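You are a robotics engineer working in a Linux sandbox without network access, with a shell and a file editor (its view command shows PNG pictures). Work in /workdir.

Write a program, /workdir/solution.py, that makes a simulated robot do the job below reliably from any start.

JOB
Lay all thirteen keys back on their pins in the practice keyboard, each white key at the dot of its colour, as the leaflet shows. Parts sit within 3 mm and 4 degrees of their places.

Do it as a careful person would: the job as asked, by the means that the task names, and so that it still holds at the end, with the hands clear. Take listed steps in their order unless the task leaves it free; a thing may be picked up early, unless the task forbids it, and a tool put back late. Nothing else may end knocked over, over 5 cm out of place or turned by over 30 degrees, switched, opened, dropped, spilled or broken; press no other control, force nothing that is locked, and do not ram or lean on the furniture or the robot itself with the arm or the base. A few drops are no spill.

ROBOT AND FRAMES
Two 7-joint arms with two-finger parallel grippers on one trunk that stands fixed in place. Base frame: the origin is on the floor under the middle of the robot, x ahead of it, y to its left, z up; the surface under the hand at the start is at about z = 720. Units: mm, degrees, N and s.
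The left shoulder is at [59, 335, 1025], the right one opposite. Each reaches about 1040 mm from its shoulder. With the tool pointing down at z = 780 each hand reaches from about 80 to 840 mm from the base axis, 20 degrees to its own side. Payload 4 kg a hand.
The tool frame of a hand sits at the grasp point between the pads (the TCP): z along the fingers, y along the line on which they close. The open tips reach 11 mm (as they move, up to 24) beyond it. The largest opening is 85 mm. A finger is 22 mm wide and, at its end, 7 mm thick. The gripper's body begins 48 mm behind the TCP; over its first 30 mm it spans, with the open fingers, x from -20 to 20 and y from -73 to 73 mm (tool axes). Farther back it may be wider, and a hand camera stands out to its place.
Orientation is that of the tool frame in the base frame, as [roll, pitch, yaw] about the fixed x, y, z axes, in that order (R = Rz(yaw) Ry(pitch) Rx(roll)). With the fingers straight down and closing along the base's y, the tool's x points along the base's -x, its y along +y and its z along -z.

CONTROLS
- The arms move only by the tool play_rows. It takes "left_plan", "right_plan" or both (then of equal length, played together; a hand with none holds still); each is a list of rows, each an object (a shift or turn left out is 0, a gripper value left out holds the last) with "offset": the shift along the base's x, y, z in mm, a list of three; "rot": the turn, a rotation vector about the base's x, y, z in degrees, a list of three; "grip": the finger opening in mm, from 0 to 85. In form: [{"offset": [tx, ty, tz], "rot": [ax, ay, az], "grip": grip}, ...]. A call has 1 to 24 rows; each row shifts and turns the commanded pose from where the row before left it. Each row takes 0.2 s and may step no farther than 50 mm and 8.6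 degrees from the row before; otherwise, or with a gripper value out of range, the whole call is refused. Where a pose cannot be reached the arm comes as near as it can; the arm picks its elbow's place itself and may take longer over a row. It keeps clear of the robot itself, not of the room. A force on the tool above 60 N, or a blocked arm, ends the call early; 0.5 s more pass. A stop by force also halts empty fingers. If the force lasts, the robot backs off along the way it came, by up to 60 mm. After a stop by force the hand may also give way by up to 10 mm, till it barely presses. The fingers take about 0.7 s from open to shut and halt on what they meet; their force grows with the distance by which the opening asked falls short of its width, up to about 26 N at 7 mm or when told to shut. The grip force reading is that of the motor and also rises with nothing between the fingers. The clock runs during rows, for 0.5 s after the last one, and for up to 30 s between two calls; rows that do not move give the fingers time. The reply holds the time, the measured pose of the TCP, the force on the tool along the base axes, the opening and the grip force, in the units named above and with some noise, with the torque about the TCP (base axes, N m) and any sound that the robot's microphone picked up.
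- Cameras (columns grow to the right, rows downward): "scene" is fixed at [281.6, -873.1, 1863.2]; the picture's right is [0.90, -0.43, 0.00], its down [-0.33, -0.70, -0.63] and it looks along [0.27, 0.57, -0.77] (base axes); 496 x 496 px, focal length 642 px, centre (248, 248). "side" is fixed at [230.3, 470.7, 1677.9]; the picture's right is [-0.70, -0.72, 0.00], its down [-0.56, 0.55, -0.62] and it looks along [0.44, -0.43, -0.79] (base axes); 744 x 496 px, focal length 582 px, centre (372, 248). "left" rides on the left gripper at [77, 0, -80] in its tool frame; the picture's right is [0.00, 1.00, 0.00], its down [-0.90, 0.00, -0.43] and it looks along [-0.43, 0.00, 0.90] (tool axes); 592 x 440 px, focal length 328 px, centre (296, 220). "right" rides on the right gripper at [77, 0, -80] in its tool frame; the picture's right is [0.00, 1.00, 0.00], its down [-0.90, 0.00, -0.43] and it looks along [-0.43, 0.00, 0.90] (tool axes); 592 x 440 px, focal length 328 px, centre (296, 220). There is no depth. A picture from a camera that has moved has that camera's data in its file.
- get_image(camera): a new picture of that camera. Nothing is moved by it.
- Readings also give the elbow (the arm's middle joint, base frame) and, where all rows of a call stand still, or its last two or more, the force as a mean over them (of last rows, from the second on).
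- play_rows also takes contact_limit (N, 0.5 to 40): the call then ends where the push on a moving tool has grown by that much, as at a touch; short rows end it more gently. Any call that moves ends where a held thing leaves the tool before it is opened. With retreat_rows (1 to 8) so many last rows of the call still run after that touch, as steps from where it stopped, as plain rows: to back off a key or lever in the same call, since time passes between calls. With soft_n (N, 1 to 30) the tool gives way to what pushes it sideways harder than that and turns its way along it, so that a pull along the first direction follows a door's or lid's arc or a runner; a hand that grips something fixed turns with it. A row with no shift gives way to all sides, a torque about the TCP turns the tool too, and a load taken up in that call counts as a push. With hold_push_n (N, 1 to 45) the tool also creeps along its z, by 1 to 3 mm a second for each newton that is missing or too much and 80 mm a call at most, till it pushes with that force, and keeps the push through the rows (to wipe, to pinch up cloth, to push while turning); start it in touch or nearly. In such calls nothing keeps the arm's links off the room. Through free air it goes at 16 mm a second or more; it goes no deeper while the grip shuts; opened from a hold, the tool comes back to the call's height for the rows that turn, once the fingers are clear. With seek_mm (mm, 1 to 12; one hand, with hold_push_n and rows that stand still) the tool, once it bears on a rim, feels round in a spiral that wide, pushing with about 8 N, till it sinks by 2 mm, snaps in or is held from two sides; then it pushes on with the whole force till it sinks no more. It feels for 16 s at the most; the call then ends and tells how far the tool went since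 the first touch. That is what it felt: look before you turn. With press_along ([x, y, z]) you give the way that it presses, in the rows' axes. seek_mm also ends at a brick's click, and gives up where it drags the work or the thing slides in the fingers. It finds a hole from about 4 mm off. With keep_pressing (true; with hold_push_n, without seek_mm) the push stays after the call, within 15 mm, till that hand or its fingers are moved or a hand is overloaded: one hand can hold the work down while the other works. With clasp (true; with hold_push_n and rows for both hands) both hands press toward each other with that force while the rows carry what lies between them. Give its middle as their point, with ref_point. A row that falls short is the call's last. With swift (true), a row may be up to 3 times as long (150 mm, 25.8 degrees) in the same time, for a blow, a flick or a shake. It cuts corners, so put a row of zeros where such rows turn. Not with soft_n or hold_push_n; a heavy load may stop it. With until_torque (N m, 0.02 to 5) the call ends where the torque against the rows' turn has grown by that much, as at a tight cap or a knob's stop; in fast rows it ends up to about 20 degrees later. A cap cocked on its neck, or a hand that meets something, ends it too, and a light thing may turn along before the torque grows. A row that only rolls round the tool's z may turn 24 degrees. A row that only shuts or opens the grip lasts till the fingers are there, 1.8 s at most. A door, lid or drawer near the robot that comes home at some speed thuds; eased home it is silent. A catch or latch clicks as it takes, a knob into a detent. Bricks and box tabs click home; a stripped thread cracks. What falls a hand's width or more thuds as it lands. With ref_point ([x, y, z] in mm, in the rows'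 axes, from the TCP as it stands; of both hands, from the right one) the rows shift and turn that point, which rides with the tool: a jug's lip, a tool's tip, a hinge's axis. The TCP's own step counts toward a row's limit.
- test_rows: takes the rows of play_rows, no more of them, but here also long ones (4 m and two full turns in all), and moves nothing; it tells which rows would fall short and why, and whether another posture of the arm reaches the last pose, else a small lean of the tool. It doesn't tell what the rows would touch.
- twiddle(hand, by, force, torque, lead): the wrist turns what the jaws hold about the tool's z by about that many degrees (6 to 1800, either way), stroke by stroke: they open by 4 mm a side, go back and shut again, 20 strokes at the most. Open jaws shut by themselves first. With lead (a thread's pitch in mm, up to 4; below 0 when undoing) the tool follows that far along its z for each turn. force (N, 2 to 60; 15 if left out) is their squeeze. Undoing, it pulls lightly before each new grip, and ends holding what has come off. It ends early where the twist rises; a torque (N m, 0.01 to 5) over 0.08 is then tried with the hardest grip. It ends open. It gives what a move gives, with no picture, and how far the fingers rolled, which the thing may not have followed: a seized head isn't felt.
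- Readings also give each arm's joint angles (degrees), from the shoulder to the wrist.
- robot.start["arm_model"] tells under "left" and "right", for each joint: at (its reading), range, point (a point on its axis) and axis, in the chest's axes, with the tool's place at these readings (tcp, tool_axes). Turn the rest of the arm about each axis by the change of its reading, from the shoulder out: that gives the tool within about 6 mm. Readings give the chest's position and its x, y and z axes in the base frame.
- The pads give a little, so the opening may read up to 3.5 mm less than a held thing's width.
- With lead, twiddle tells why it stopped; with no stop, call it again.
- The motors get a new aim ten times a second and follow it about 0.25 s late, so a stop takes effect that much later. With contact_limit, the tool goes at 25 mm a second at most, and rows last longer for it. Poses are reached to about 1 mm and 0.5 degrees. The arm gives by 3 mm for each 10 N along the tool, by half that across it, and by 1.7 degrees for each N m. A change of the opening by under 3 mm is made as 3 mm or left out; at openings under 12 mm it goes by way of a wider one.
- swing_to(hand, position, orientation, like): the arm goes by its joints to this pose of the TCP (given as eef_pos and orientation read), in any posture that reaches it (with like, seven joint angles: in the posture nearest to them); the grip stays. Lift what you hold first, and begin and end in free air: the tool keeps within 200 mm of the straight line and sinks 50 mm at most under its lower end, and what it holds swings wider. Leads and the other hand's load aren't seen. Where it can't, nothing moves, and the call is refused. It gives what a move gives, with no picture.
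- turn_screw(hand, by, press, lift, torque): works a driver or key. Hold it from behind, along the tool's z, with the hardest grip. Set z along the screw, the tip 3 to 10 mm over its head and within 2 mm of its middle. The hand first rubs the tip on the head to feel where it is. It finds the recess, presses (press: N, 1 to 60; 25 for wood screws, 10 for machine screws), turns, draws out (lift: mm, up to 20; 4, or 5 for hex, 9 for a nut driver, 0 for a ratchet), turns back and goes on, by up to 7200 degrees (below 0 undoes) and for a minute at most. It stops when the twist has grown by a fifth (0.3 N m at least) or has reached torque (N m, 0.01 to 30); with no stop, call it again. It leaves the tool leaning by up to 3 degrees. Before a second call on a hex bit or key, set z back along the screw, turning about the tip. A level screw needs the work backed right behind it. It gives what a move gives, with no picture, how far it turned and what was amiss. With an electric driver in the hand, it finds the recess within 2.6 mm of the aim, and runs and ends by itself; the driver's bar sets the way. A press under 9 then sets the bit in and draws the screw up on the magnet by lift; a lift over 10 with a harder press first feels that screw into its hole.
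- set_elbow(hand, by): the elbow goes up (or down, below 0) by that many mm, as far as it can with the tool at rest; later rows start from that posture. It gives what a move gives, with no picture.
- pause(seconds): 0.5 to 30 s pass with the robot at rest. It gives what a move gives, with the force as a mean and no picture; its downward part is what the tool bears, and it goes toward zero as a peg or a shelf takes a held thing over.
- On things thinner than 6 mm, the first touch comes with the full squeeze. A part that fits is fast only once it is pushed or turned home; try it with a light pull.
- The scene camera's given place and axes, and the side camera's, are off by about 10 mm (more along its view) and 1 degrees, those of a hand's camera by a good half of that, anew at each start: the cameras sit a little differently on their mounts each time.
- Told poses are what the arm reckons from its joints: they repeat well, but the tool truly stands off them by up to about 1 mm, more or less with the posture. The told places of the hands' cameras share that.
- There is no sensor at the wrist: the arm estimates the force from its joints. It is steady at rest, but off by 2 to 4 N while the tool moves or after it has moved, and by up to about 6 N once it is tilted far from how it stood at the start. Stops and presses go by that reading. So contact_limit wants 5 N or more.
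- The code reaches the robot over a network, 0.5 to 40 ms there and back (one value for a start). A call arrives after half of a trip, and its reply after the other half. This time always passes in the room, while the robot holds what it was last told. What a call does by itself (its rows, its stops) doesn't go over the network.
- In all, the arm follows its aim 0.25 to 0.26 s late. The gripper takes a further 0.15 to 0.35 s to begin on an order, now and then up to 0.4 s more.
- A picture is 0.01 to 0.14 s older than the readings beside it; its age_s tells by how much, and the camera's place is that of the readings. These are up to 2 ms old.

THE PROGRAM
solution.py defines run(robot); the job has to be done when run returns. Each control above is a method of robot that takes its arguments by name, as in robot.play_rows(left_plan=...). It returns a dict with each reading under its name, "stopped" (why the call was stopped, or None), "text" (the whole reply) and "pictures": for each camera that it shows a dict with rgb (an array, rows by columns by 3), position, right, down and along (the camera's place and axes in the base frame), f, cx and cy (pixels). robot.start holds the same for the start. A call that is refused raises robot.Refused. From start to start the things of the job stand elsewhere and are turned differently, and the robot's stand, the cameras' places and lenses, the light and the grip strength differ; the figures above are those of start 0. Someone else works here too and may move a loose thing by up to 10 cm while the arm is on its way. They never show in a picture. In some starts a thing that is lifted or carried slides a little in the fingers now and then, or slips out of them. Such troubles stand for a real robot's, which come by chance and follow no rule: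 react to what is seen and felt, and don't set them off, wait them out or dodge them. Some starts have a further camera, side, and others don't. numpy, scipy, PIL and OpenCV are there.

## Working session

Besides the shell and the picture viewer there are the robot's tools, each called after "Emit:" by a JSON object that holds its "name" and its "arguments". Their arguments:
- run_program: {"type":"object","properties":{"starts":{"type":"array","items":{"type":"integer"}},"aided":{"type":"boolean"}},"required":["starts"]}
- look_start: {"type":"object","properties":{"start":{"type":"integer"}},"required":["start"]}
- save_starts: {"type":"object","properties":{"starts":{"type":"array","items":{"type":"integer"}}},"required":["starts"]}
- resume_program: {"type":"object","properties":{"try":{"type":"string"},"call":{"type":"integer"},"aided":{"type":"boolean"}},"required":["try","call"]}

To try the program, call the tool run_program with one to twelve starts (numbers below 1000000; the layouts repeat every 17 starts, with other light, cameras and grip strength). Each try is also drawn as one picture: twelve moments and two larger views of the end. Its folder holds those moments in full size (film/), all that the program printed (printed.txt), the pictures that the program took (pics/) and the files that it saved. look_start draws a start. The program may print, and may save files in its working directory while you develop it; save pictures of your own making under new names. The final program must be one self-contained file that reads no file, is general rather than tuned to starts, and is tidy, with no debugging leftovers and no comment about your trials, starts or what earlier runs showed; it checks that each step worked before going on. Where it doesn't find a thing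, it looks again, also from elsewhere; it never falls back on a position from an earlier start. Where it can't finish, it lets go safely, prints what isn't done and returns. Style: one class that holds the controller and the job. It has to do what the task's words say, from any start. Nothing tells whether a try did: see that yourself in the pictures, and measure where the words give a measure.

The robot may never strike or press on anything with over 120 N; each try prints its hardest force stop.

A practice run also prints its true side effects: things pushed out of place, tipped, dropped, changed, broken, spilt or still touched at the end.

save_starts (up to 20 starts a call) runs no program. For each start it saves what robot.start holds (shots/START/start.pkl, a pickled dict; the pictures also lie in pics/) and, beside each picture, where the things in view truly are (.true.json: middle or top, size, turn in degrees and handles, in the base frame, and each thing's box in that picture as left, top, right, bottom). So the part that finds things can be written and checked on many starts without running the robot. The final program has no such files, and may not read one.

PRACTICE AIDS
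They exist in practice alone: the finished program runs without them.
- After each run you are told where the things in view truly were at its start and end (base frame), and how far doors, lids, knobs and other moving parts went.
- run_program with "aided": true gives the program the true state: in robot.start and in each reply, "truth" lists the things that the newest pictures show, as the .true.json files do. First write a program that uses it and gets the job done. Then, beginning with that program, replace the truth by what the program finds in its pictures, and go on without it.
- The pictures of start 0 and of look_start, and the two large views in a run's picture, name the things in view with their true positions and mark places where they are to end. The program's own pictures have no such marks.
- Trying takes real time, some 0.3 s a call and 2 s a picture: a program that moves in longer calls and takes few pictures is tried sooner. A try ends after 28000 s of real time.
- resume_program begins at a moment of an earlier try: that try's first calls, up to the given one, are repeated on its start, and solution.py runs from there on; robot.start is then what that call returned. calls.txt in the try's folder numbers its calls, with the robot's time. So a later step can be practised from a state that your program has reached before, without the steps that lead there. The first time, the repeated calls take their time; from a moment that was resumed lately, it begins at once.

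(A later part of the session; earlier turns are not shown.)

```bash
cd /workdir && cat build.sh && wc -l src/* && cat src/a_model.py
```

```text
#!/bin/bash
cd /workdir
cat src/a_model.py src/b_vision.py src/c_job.py > solution.py
if [ "$1" = dev ]; then echo "EXTRA = '$(cat src/extra.txt)'.split()" >> solution.py; cat src/dev.py >> solution.py; fi
if [ -n "$2" ]; then cat "$2" >> solution.py; fi
python3 -c "import runpy,time;t=time.time();runpy.run_path('solution.py');print('loads in %.1fs'%(time.time()-t))"
  293 src/a_model.py
  315 src/b_vision.py
  770 src/c_job.py
   65 src/dev.py
    0 src/extra.txt
 1443 total
"""Lays the thirteen keys on their pins in the practice keyboard, in the leaflet's order.

Poses are 4 x 4 matrices; units are mm and degrees. The frame's own axes have their origin on the
table under its middle, x towards the back rail and y to the left. A key's own axes have their
origin at the lower mouth of its balance hole, x towards its tail and z up.
"""
from functools import cache, partial
from itertools import product
from types import SimpleNamespace as Record

import cv2
import numpy as np
from scipy import ndimage, optimize, spatial
from scipy.spatial.transform import Rotation

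# ---------------------------------------------------------------- the keyboard

NOTES = ["low C", "C#", "D", "D#", "E", "F", "F#", "G", "G#", "A", "A#", "B", "high C"]
BLACK = "black"
KINDS = [BLACK if "#" in note else note for note in NOTES]
WHITES = [kind for kind in KINDS if kind != BLACK]
DOT_COLOURS = [(215, 30, 35), (240, 140, 40), (235, 220, 60), (60, 175, 70),
               (100, 205, 230), (40, 65, 190), (150, 65, 190), (215, 30, 35)]
DOT_Y = [82.25 - 23.5 * i for i in range(8)]
PIN_Y = ([94 - 14.1 * (i + 0.5) for i in range(5)]
         + [23.5 - 94 / 7 * (i + 0.5) for i in range(7)] + [-82.25])
PIN_X = [46.5 if kind == BLACK else 25.5 for kind in KINDS]
GUIDE_X = 122.5                      # the row of guide pins on the back rail
RAIL_TOP, SEAT_TOP, GUIDE_TOP, PIN_TOP = 25.0, 26.0, 56.0, 60.0
LEVER_TOP, IVORY_TOP, BUTTON_TOP, EBONY_TOP = 18.0, 20.0, 28.0, 31.0

# Colour differences (inside less outside) by which edges are told.
LIGHT, DARK = (1, 1, 1), (-1, -1, -1)
IVORY, REDDER, GREENER = (-0.2, 0.2, 1), (0.55, -0.85, 0.1), (-1, 1, 0)

# ---------------------------------------------------------------- the robot

HANDS = ("left", "right")
TABLE = 720.0
FINGER_TIP = 23.5                    # beyond the TCP, with the jaws nearly shut
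FINGER_HALF = 11.0


def pose(x=0.0, y=0.0, z=0.0, yaw=0.0, pitch=0.0, roll=0.0):
    matrix = np.eye(4)
    matrix[:3, :3] = Rotation.from_euler("xyz", [roll, pitch, yaw], degrees=True).as_matrix()
    matrix[:3, 3] = x, y, z
    return matrix


def nudged(matrix, steps):
    """The pose shifted by step[:3] and turned by the rotation vector step[3:], in its own axes.

    Many steps give many poses.
    """
    steps = np.asarray(steps, float)
    change = np.tile(np.eye(4), (*steps.shape[:-1], 1, 1))
    change[..., :3, :3] = Rotation.from_rotvec(steps[..., 3:], degrees=True).as_matrix()
    change[..., :3, 3] = steps[..., :3]
    return matrix @ change


def step_between(first, second):
    """The step that nudges the first pose to the second."""
    change = inverse(first) @ second
    return np.r_[change[:3, 3], Rotation.from_matrix(change[:3, :3]).as_rotvec(degrees=True)]


def inverse(matrix):
    return np.linalg.inv(matrix)


def carried(matrix, points):
    """The points as one pose, or each of many poses, places them."""
    shift = matrix[:3, 3] if matrix.ndim == 2 else matrix[:, None, :3, 3]
    return np.asarray(points, float) @ np.swapaxes(matrix[..., :3, :3], -1, -2) + shift


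def at_height(matrix, z):
    matrix = matrix.copy()
    matrix[2, 3] = z
    return matrix


def raised(matrix, by):
    return at_height(matrix, matrix[2, 3] + by)


def bearing(vector):
    return np.degrees(np.arctan2(vector[1], vector[0]))


def wrapped(angle):
    return (angle + 180) % 360 - 180


def unit(vectors):
    vectors = np.asarray(vectors, float)
    return vectors / (np.linalg.norm(vectors, axis=-1, keepdims=True) + 1e-9)


def lattice(*axes):
    return np.stack(np.meshgrid(*axes, indexing="ij"), -1).reshape(-1, len(axes)).astype(float)


def span(half, step):
    count = int(round(half / step))
    return np.arange(-count, count + 1) * step


# ---------------------------------------------------------------- shapes
# A shape has boxes (which hide things and stand in the way) and samples of its edges. A sample
# is a point, the way into the face it bounds, the colour difference across it, and whether it
# counts only where the edge is an outline against what lies behind.

def box(x0, x1, y0, y1, z0, z1):
    return np.array([[x0, y0, z0], [x1, y1, z1]], float)


def rectangle(x0, x1, y0, y1, z, contrast, sides="fblr", gap=6.0, outline=False):
    """Samples on the front, back, left and right edges of a level rectangle."""
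    edges = {"f": ((x0, y0), (x0, y1), (1, 0)), "b": ((x1, y0), (x1, y1), (-1, 0)),
             "l": ((x0, y1), (x1, y1), (0, -1)), "r": ((x0, y0), (x1, y0), (0, 1))}
    samples = []
    for side in sides:
        start, end, inward = np.array(edges[side], float)
        count = max(3, int(np.linalg.norm(end - start) / gap))
        for share in np.arange(1, count + 1) / (count + 1):
            samples.append([*(start + share * (end - start)), z, *inward, 0, *unit(contrast), outline])
    return samples


def circle(x, y, z, radius, contrast, count=8):
    angles = np.arange(count) * 2 * np.pi / count
    return [[x + radius * c, y + radius * s, z, -c, -s, 0, *unit(contrast), False]
            for c, s in zip(np.cos(angles), np.sin(angles))]


def slot(x, y, z, half=2.4):
    return rectangle(x - 2.1 - half, x + 2.1 + half, y - half, y + half, z, DARK, gap=1.8)


def make_shape(boxes, samples, **more):
    samples = np.array(samples, float).reshape(-1, 10)
    footprint = np.vstack([lattice(*(np.linspace(low, high, int((high - low) / 8) + 2) for low, high in bounds.T[:2]), [0])
                           for bounds in boxes])
    return Record(boxes=np.array(boxes), footprint=footprint, points=samples[:, :3], inward=samples[:, 3:6],
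                  contrast=samples[:, 6:9], outline=samples[:, 9] > 0, **more)


def key_shape(kind, quarter):
    """A key that has rolled so many quarter turns, with its lever centred on y = 0 and resting on z = 0.

    Its mark is the dark spot near its tail, its grips are the parts with parallel sides, and wood and
    finish are points on its bare lever and on its ebony or ivory.
    """
    place, black = KINDS.index(kind), kind == BLACK
    guide = GUIDE_X - PIN_X[place]
    tail = guide + 14
    half = 6.0 if black else 11.15 if kind == "high C" else 6.45 if place < 5 else 6.1
    head_y = 0.0 if black else DOT_Y[WHITES.index(kind)] - PIN_Y[place]
    width, height = (LEVER_TOP, 2 * half) if quarter % 2 else (2 * half, LEVER_TOP)
    roll = pose(z=height / 2, roll=90 * quarter) @ pose(z=-LEVER_TOP / 2)

    def part(*bounds):
        return np.sort(carried(roll, box(*bounds)), axis=0)

    def face(bounds, contrast, sides, outline=False):
        (x0, y0, _), (x1, y1, z) = bounds
        return rectangle(x0, x1, y0, y1, z, contrast, sides, outline=outline)

    def patch(bounds):
        (x0, y0, _), (x1, y1, z) = bounds
        return lattice(np.arange(x0 + 6, x1 - 4, 6), (y0 + y1) / 2 + np.array([-1.5, 1.5]), [z])

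    button = part(-9, 9, -5.5, 5.5, LEVER_TOP, BUTTON_TOP)
    samples = face(part(12, tail, -half, half, 0, LEVER_TOP), LIGHT, "blr")
    if black:
        front, neck, contrast = -110.0, -32.0, DARK
        finish = part(-104, neck, -4.6, 4.6, LEVER_TOP, EBONY_TOP)
        head = part(front, neck, -half, half, 0, EBONY_TOP if quarter % 2 else LEVER_TOP)
    else:
        front, neck, contrast = -139.0, -91.0, IVORY
        finish = part(neck, -11, -half, half, LEVER_TOP, IVORY_TOP)
        head = part(front, neck, head_y - 11.15, head_y + 11.15, 0, IVORY_TOP)
    if quarter == 0:
        mark = (guide, 0, height)
        samples += slot(0, 0, BUTTON_TOP) + slot(*mark) + face(finish, contrast, "fblr" if black else "blr", black)
        if not black:
            samples += face(head, IVORY, "flr", True)
            samples += circle(-119, head_y, IVORY_TOP, 7.6, np.subtract(DOT_COLOURS[WHITES.index(kind)], 235))
    else:
        samples += face(head, contrast, "flr", True) + face(head, contrast, "b", head[1, 2] > height + 2)
        samples += face(part(neck, -12, -half, half, 0, LEVER_TOP if quarter == 2 or black else IVORY_TOP), LIGHT, "lr")
        if quarter == 2:
            mark = (guide, 0, height)
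            samples += slot(0, 0, height, 3.6) + slot(*mark, 3.6)
        else:
            mark = (tail - 33, 0, height)
            samples += circle(*mark, 5.2, DARK, 12) + face(button, LIGHT, "fb" + "r-l"[quarter - 1])
    lever = part(neck, tail, -half, half, 0, LEVER_TOP)
    grips = [lever, head]
    if quarter % 2:
        grips = [part(10, tail, -half, half, 0, LEVER_TOP), head, part(neck, -11, -half, half, 0, IVORY_TOP)]
    return make_shape([lever, head, finish, button], samples, grips=grips,
                      kind=kind, quarter=quarter, width=width, height=height, front=front, tail=tail,
                      guide=guide, head_y=head_y, mark=np.array(mark),
                      wood=patch(part(10, tail - 40, -half, half, 0, LEVER_TOP)),
                      finish=patch(head if quarter else finish))


SHAPES = {(kind, quarter): key_shape(kind, quarter) for kind in [BLACK, *WHITES] for quarter in range(4)}
KEYS = {kind: SHAPES[kind, 0] for kind in KINDS}


def seat(place):
    """A key's pose on its pins, in the frame's axes."""
    return pose(PIN_X[place], PIN_Y[place], SEAT_TOP)


@cache
def frame_shape(seated):
    """The frame with the keys of the given places on their pins."""
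    boxes = [box(-144, 144, 96, 110, 0, 29.4), box(-144, 144, -110, -96, 0, 29.4),
             box(-144, -117, -96, 96, 0, 24), box(-107, -44, -96, 96, 0, 17),
             box(19, 54, -96, 96, 0, RAIL_TOP), box(109, 135.5, -96, 96, 0, RAIL_TOP)]
    samples = rectangle(19, 54, -94, 94, RAIL_TOP, REDDER, "fb")
    samples += rectangle(109, 135.5, -94, 94, RAIL_TOP, REDDER, "f")
    samples += rectangle(-107, -43.8, -94, 94, 17, GREENER, "b")
    samples += rectangle(-144, 144, 96, 109.8, 29.4, REDDER, "fbl", outline=True)
    samples += rectangle(-144, 144, -109.8, -96, 29.4, REDDER, "fbr", outline=True)
    for y, colour in zip(DOT_Y, DOT_COLOURS):
        samples += circle(-130, y, 24.3, 7.9, np.subtract(colour, (150, 90, 55)), 12)
    for place, (x, y) in enumerate(zip(PIN_X, PIN_Y)):
        if place in seated:
            boxes += list(KEYS[KINDS[place]].boxes + (x, y, SEAT_TOP))
            samples += slot(x, y, SEAT_TOP + BUTTON_TOP) + slot(GUIDE_X, y, SEAT_TOP + LEVER_TOP)
        for pin_x, top in ((x, PIN_TOP), (GUIDE_X, GUIDE_TOP)):
            boxes.append(box(pin_x - 1.8, pin_x + 1.8, y - 1.8, y + 1.8, RAIL_TOP, top))
            if place not in seated:
                samples += circle(pin_x, y, top + 0.3, 1.0, IVORY, 4)
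    return make_shape(boxes, samples)


def gripper_shape(opening, margin):
    """What of the gripper its own camera sees, in the tool's axes."""
    tip, inner = FINGER_TIP - 13 * (opening / 85) ** 3 + margin, opening / 2 - margin / 3
    side = np.array([box(-11 - margin, 11 + margin, inner, inner + 8 + margin, tip - 40, tip),
                     box(-11 - margin, 11 + margin, inner + 7, inner + 20 + margin, tip - 40, tip - 5),
                     box(-15 - margin, 15 + margin, inner, 78, -80, tip - 40)])
    return make_shape([*side, *np.sort(side * (1, -1, 1), axis=1)], [])


def thing(shape, where):
    return Record(shape=shape, pose=where)



def about(shape, point):
    """The same shape with its origin moved to the point."""
    return Record(**{**vars(shape), "boxes": shape.boxes - point, "points": shape.points - point})


def middle(item):
    return carried(item.pose, (item.shape.boxes[:, 0].min(0) + item.shape.boxes[:, 1].max(0)) / 2)


def spine(key):
    return carried(key.pose, lattice(np.arange(key.shape.front, key.shape.tail, 5), [0], [key.shape.height / 2]))


def corners(item):
    return carried(item.pose, np.vstack([lattice(*bounds.T) for bounds in item.shape.boxes]))


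def gap_between(first, second):
    """About how far apart two things are as seen from above."""
    return spatial.distance.cdist(*(carried(item.pose, item.shape.footprint)[:, :2] for item in (first, second))).min()


def put_on_table(shape, where):
    """The pose raised or lowered until the shape just touches the table."""
    return raised(where, TABLE - corners(thing(shape, where))[:, 2].min())


def levelled(where):
    return pose(*where[:3, 3], bearing(where[:2, 0]))


def lies_flat(key):
    """Whether the key lies on the bare table, as against leaning or lying on something."""
    pitch, roll = np.degrees(np.abs(key.pose[2, :2]))
    return pitch < (3.5, 3.5, 7, 3.5)[key.shape.quarter] and roll < 8 and corners(key)[:, 2].min() < TABLE + 4
```

```bash
cd /workdir && cat src/b_vision.py
```

```text
# ---------------------------------------------------------------- pictures

def camera_pose(picture):
    u, _, v = np.linalg.svd(np.array([picture[axis] for axis in ("right", "down", "along")]).T)
    matrix = np.eye(4)
    matrix[:3, :3], matrix[:3, 3] = u @ v, picture["position"]
    return matrix


def make_view(picture, camera, cover=()):
    """A picture with its camera's pose, its colour gradients, and the things that cover parts of it."""
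    rgb = np.asarray(picture["rgb"], np.float32)
    smooth = cv2.GaussianBlur(rgb, (0, 0), 0.8)
    gain = 150 / (cv2.GaussianBlur(rgb.mean(2), (0, 0), 4) + 40)[..., None]
    return Record(rgb=smooth, camera=camera, cover=list(cover), f=picture["f"],
                  centre=np.array([picture["cx"], picture["cy"]]) - 0.5,
                  du=np.gradient(smooth, axis=1) * gain, dv=np.gradient(smooth, axis=0) * gain)


def project(view, points, where=np.eye(4)):
    """The pixels of points that are given in the axes of one pose, or of each of many."""
    local = carried(inverse(view.camera) @ where, points)
    return local[..., :2] / np.maximum(local[..., 2:], 1.0) * view.f + view.centre


def to_level(view, points, z):
    """Where the lines of sight through the points meet the level z."""
    eye = view.camera[:3, 3]
    return eye + (points - eye) * (z - eye[2]) / (points[..., 2:] - eye[2])


def read(image, pixels):
    """The image's values at the pixels, an array of any shape with (column, row) last."""
    if not pixels.size:
        return np.zeros((*pixels.shape[:-1], 3))
    grid = np.asarray(pixels, np.float32).reshape(-1, pixels.shape[-2], 2)
    return cv2.remap(image, grid, None, cv2.INTER_LINEAR).reshape(*pixels.shape[:-1], -1)


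def in_sight(view, points, things=()):
    """Which points lie in the picture and behind none of the things."""
    pixels = project(view, points)
    clear = np.all((pixels > 4) & (pixels < np.array(view.rgb.shape[1::-1]) - 5), axis=-1)
    for other in (*view.cover, *things):
        into = inverse(other.pose)
        eye, ends = carried(into, view.camera[:3, 3]), carried(into, points[clear])
        rays = ends - eye + 1e-6
        cuts = (other.shape.boxes[None] - eye) / rays[:, None, None]
        enter, leave = cuts.min(2).max(2), cuts.max(2).min(2)
        short = 1 - 1 / np.linalg.norm(rays, axis=1, keepdims=True)
        clear[clear] = ~np.any((enter < leave) & (enter < short) & (leave > 0), axis=1)
    return clear


def some_edges(shape, which):
    return Record(points=shape.points[which], inward=shape.inward[which], contrast=shape.contrast[which])


def edges_in_sight(view, item, others=()):
    """The item's edge samples that the view should show."""
    shape = item.shape
    eye = carried(inverse(item.pose), view.camera[:3, 3])
    backed = np.sum((eye - shape.points) * shape.inward, axis=1) < -3
    outside = carried(item.pose, shape.points - 0.7 * shape.inward + (0, 0, 0.3))
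    return some_edges(shape, in_sight(view, outside, (item, *others)) & ~(shape.outline & backed))


def edge_pixels(view, edges, where):
    """The samples' pixels, and their inward normals in the picture."""
    pixels = project(view, edges.points, where)
    along = project(view, edges.points + np.cross(edges.inward, (0, 0, 1)), where) - pixels
    return pixels, unit(along[..., ::-1] * (1, -1))


def edge_strength(view, edges, pixels, normals):
    """The expected colour step at pixels[..., sample], in grey levels per pixel."""
    across, down = (np.einsum("...ij,ij->...i", read(slope, pixels), edges.contrast) for slope in (view.du, view.dv))
    return across * normals[..., 0] + down * normals[..., 1]


def agreement(view, edges, poses):
    """For each pose, from about 0 where the picture has no such edges to 1 where it has them all."""
    sums = [np.clip(edge_strength(view, edges, *edge_pixels(view, edges, part)) / 6, -1, 1).sum(1)
            for part in np.array_split(poses, len(poses) // 500 + 1)]
    return np.concatenate(sums) / max(len(edges.points), 1)


def best_of(views, item, poses, others=()):
    """The item at that one of the poses, all near its own, at which its edges agree best with the views."""
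    scores = sum(agreement(view, edges_in_sight(view, item, others), poses) for view in views)
    return thing(item.shape, poses[scores.argmax()])


def level_poses(where, shift, turn, gap=1.0):
    return nudged(where, lattice(span(shift, gap), span(shift, gap), [0], [0], [0], span(turn, gap / 2)))


def match_edges(view, item, reach, others=()):
    """Seeks each edge sample across its edge, within reach pixels."""
    edges = edges_in_sight(view, item, others)
    pixels, edges.normals = edge_pixels(view, edges, item.pose)
    offsets = span(reach, 0.5)
    strength = edge_strength(view, edges, pixels + offsets[:, None, None] * edges.normals, edges.normals).T
    peak = np.argmax(strength * np.exp(-0.5 * (offsets / reach) ** 2), axis=1).clip(2, len(offsets) - 3)
    before, top, after = (strength[np.arange(len(peak)), peak + k] for k in (-2, 0, 2))
    crest = (top > 1.5) & (top >= before) & (top >= after)
    offset = offsets[peak] + 0.5 * (after - before) / np.maximum(2 * top - before - after, 1e-6)
    edges.found = pixels + np.where(crest, offset, 0)[:, None] * edges.normals
    edges.weight = np.sqrt(np.clip(top / 10, 0, 1)) * crest
    return edges


def misses(sights, where):
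    """How far, in pixels, the edges of a thing at one pose or many lie off those found in each view."""
    return np.concatenate([np.sum((project(view, edges.points, where) - edges.found) * edges.normals, axis=-1)
                           for view, edges in sights], axis=-1)


def fit(views, item, spread, others=()):
    """Fits the item's pose to the views. The spread tells how far each of its six steps may be off.

    The result has the worst view's score, and the count and share of the samples in sight.
    """
    step, stiffness = np.zeros(6), np.diag(np.asarray(spread, float) ** -2)
    for reach, softness in ((4, 1.5), (3, 1.0), (2.5, 0.6), (2.5, 0.5)):
        now = thing(item.shape, nudged(item.pose, step))
        sights = [(view, match_edges(view, now, reach, others)) for view in views]
        weight = np.concatenate([edges.weight for _, edges in sights])
        rates = (misses(sights, nudged(item.pose, step + 0.01 * np.eye(6))) - misses(sights, now.pose)) / 0.01
        for _ in range(3):
            miss = misses(sights, nudged(item.pose, step))
            weighted = rates * (weight / 0.7) ** 2 / (1 + (miss / softness) ** 2)
            step -= np.linalg.solve(weighted @ rates.T + stiffness, weighted @ miss + stiffness @ step)
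    result = thing(item.shape, nudged(item.pose, step))
    sights = [(view, edges_in_sight(view, result, others)) for view in views]
    result.count = np.mean([len(edges.points) for _, edges in sights])
    result.share = result.count / len(item.shape.points)
    result.score = min((agreement(view, edges, result.pose[None])[0] for view, edges in sights
                        if len(edges.points) >= 15), default=0.0)
    return result


ON_TABLE = (8, 8, 0.01, 0.01, 0.01, 4)


def plan_view(view, z, centre, half, gap):
    """The picture laid on the level z round a point: its colours, where they are valid, and the points."""
    xs, ys = centre[0] + span(half, gap), centre[1] + span(half, gap)
    points = lattice(xs, ys, [z]).reshape(len(xs), len(ys), 3)
    coarse = in_sight(view, points[::4, ::4].reshape(-1, 3)).reshape(points[::4, ::4].shape[:2])
    valid = ndimage.binary_erosion(coarse).repeat(4, 0).repeat(4, 1)[:len(xs), :len(ys)]
    return read(view.rgb, project(view, points)), valid, points


def colour_at(view, item, points):
    """The middle colour at those of the item's points that are in sight, if most of them are."""
    points = carried(item.pose, points)
    clear = in_sight(view, points)
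    return np.median(read(view.rgb, project(view, points[clear])), axis=0) + 1 if clear.mean() > 0.5 else None


def hue(colour):
    return bearing((2 * colour[0] - colour[1] - colour[2], 3 ** 0.5 * (colour[1] - colour[2])))


def finish_matches(view, key):
    """Whether the key's front is as black, or as white, as it should be beside its wooden lever."""
    wood, finish = colour_at(view, key, key.shape.wood), colour_at(view, key, key.shape.finish)
    if wood is None or finish is None or wood[2] > 0.93 * wood[1] or wood[1] < 0.7 * wood[0]:
        return False
    if key.shape.kind == BLACK:
        return finish.mean() < 0.5 * wood.mean()
    return finish[2] / finish[0] > 1.12 * wood[2] / wood[0] and finish.mean() > 0.85 * wood.mean()


def dot_error(view, key):
    """By how many degrees the hue of a white key's dot differs from its kind's; endless if unseen."""
    if key.shape.kind == BLACK or key.shape.quarter:
        return 0.0
    disc = lattice(span(6, 1.5), span(6, 1.5), [0])
    dot = carried(key.pose, disc[np.linalg.norm(disc, axis=1) < 6.5] + (-119, key.shape.head_y, IVORY_TOP))
    dot = dot[in_sight(view, dot)]
    ivory = colour_at(view, key, lattice([-104, -99], key.shape.head_y + span(6, 3), [IVORY_TOP]))
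    if len(dot) < 30 or ivory is None:
        return np.inf
    colour = read(view.rgb, project(view, dot)).mean(0) / ivory
    return abs(wrapped(hue(colour) - hue(DOT_COLOURS[WHITES.index(key.shape.kind)])))


def dark_spots(view, z):
    """Small dark spots, such as the keys' slots and lead weights, as points on the level z."""
    eye, along = view.camera[:3, 3], view.camera[:3, 2]
    rgb, valid, points = plan_view(view, z, to_level(view, eye + along, z), min(eye[2] - z + 60, 420), 1.0)
    light = np.log(rgb.mean(2) + 15)
    pit = cv2.GaussianBlur(cv2.morphologyEx(light, cv2.MORPH_BLACKHAT, np.ones((11, 11))), (0, 0), 2.0)
    peaks = (pit == ndimage.maximum_filter(pit, 9)) & (pit > 0.2) & valid
    return points[peaks][np.argsort(-pit[peaks])[:250]]


def find_upright_keys(view, others=()):
    """The keys that stand on the table with both slots, and a white key's dot, in the view."""
    spots = dark_spots(view, TABLE + 23)
    buttons, guides = to_level(view, spots, TABLE + BUTTON_TOP), to_level(view, spots, TABLE + LEVER_TOP)
    lines = (guides[None] - buttons[:, None])[..., :2]
    found = []
    for kinds in ([BLACK], WHITES):
        shape = KEYS[kinds[0]]
        for i, j in np.argwhere(np.abs(np.linalg.norm(lines, axis=2) - shape.guide) < 4):
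            where = pose(*buttons[i, :2], TABLE, bearing(lines[i, j]))
            if not finish_matches(view, thing(shape, where)):
                continue
            for kind in kinds:
                error = dot_error(view, thing(KEYS[kind], where))
                if error < 28:
                    key = fit([view], thing(KEYS[kind], where), ON_TABLE, others)
                    key.merit = key.score + key.share / 5 - error / 150
                    if key.score > 0.75 and key.share > 0.4:
                        found.append(key)
    return distinct(found)


def at_depths(view, key, rises, steps):
    """Poses of the key that keep its mark on one line of sight, each with the steps about the mark."""
    mark = carried(key.pose, key.shape.mark)
    poses = []
    for rise in rises:
        pivot = key.pose.copy()
        pivot[:3, 3] = to_level(view, mark, mark[2] + rise)
        poses.append(nudged(pivot, steps) @ pose(*-key.shape.mark))
    return np.concatenate(poses)


def find_fallen_keys(view, kinds, known):
    """Rough poses of keys of these kinds in any posture, sought round dark spots that no known key explains."""
    spots = dark_spots(view, TABLE + 20)
    for key in known:
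        marks = to_level(view, carried(key.pose, [key.shape.mark, (0, 0, BUTTON_TOP)]), TABLE + 20)
        spots = spots[spatial.distance.cdist(spots, marks).min(1) > 5]
    turns = nudged(np.eye(4), lattice([0], [0], [0], [0], [0], np.arange(-180, 180, 2)))
    steps = lattice(span(1.5, 1.5), span(1.5, 1.5), [0], [0], span(8, 4), span(2, 0.5))
    found = []
    for kind, quarter in product(kinds, range(4)):
        shape = SHAPES[kind, quarter]
        edges, rough = some_edges(shape, slice(None, None, 3)), []
        for spot in spots[:120]:
            poses = pose(*spot) @ turns @ pose(*-shape.mark)
            scores = agreement(view, edges, poses)
            rough.append((scores.max(), thing(shape, poses[scores.argmax()])))
        for _, key in sorted(rough, key=lambda pair: -pair[0])[:3]:
            key = best_of([view], key, at_depths(view, key, range(-8, 57, 8), steps))
            key = fit([view], key, (4, 4, 6, 5, 4, 3))
            key.merit = key.score
            if key.score > 0.55 and key.share > 0.4 and finish_matches(view, key):
                found.append(key)
    return sorted(found, key=lambda key: -key.merit)


def locate_fallen_key(views, rough, kinds):
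    """The full pose of a key seen from several places, and which of the kinds and postures fits it best."""
    steps = lattice(span(6, 3), [0], [0], span(30, 15), span(16, 2), span(1, 1))
    rough = fit(views, best_of(views, rough, at_depths(views[0], rough, span(28, 2), steps)), (4, 4, 4, 10, 3, 3))
    centre = rough.pose @ pose(z=rough.shape.height / 2)
    keys = []
    for kind, turn in product(kinds, (0, -1, 1)):
        shape = SHAPES[kind, (rough.shape.quarter + turn) % 4]
        where = centre @ pose(roll=-90 * turn) @ pose(z=-shape.height / 2)
        if where[2, 2] > 0.55:
            key = fit(views, thing(shape, where), (3, 3, 3, 8, 2, 2))
            key.merit = key.score - min(60, *(dot_error(view, key) for view in views)) / 150
            keys.append(key)
    return max(keys, key=lambda key: key.merit, default=rough)


def coincide(key, other):
    return np.sum(spatial.distance.cdist(spine(key), spine(other)).min(1) < 8) >= 8


def distinct(keys):
    """The best of those sightings that cannot be of different keys."""
    kept = []
    for key in sorted(keys, key=lambda key: -key.merit):
        named = key.shape.kind != BLACK and key.shape.quarter == 0
        if not any(coincide(key, other) or (named and key.shape is other.shape) for other in kept):
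            kept.append(key)
    return kept


def find_frame(view, around, half, gap, seated=()):
    """A rough pose of the frame from its felts and its brown wood, and how well they match."""
    rgb, valid, points = plan_view(view, TABLE + 22, around, half + 200, gap)
    red, green, blue = np.moveaxis(np.log(rgb + 12), -1, 0)
    maps = [np.clip((np.minimum(green - red, green - blue + 0.2) + 0.1) / 0.25, 0, 1),
            np.clip((red - green - 0.35) / 0.4, 0, 1),
            np.clip((red - green - 0.2) / 0.2, 0, 1)]
    maps = [(values * valid).astype(np.float32) for values in maps]
    steps = span(200, gap)
    offsets = lattice(steps, steps, [0]).reshape(len(steps), len(steps), 3)
    free = PIN_Y[max(seated)] - 9 if seated else 96
    best = (-1, None)
    for yaw in np.arange(0, 360, 0.75 * gap):
        x, y, _ = np.moveaxis(carried(pose(yaw=-yaw), offsets), -1, 0)
        bare = (y > -96) & (y < free)
        lawn, rails = (x > -107) & (x < -44), ((x > 19) & (x < 54)) | ((x > 109) & (x < 135))
        wood = (np.abs(x) < 144) & (np.abs(y) < 110) & ((np.abs(y) > 96) | (x < -117) | (bare & ~lawn))
        near = (np.abs(x) < 160) & (np.abs(y) < 126)
        masks = [2.0 * (bare & lawn), 2.0 * (bare & rails), 1.0 * wood]
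        against = [0.5 * (near & ~lawn), 0.5 * (near & ~rails), 1.0 * (near & ~wood)]
        scores = sum(cv2.filter2D(values, -1, mask - other, borderType=cv2.BORDER_CONSTANT)
                     for values, mask, other in zip(maps, masks, against)) / np.sum(masks)
        peak = np.unravel_index(scores.argmax(), scores.shape)
        if scores[peak] > best[0]:
            best = (scores[peak], pose(*points[peak][:2], TABLE, yaw))
    return best
```

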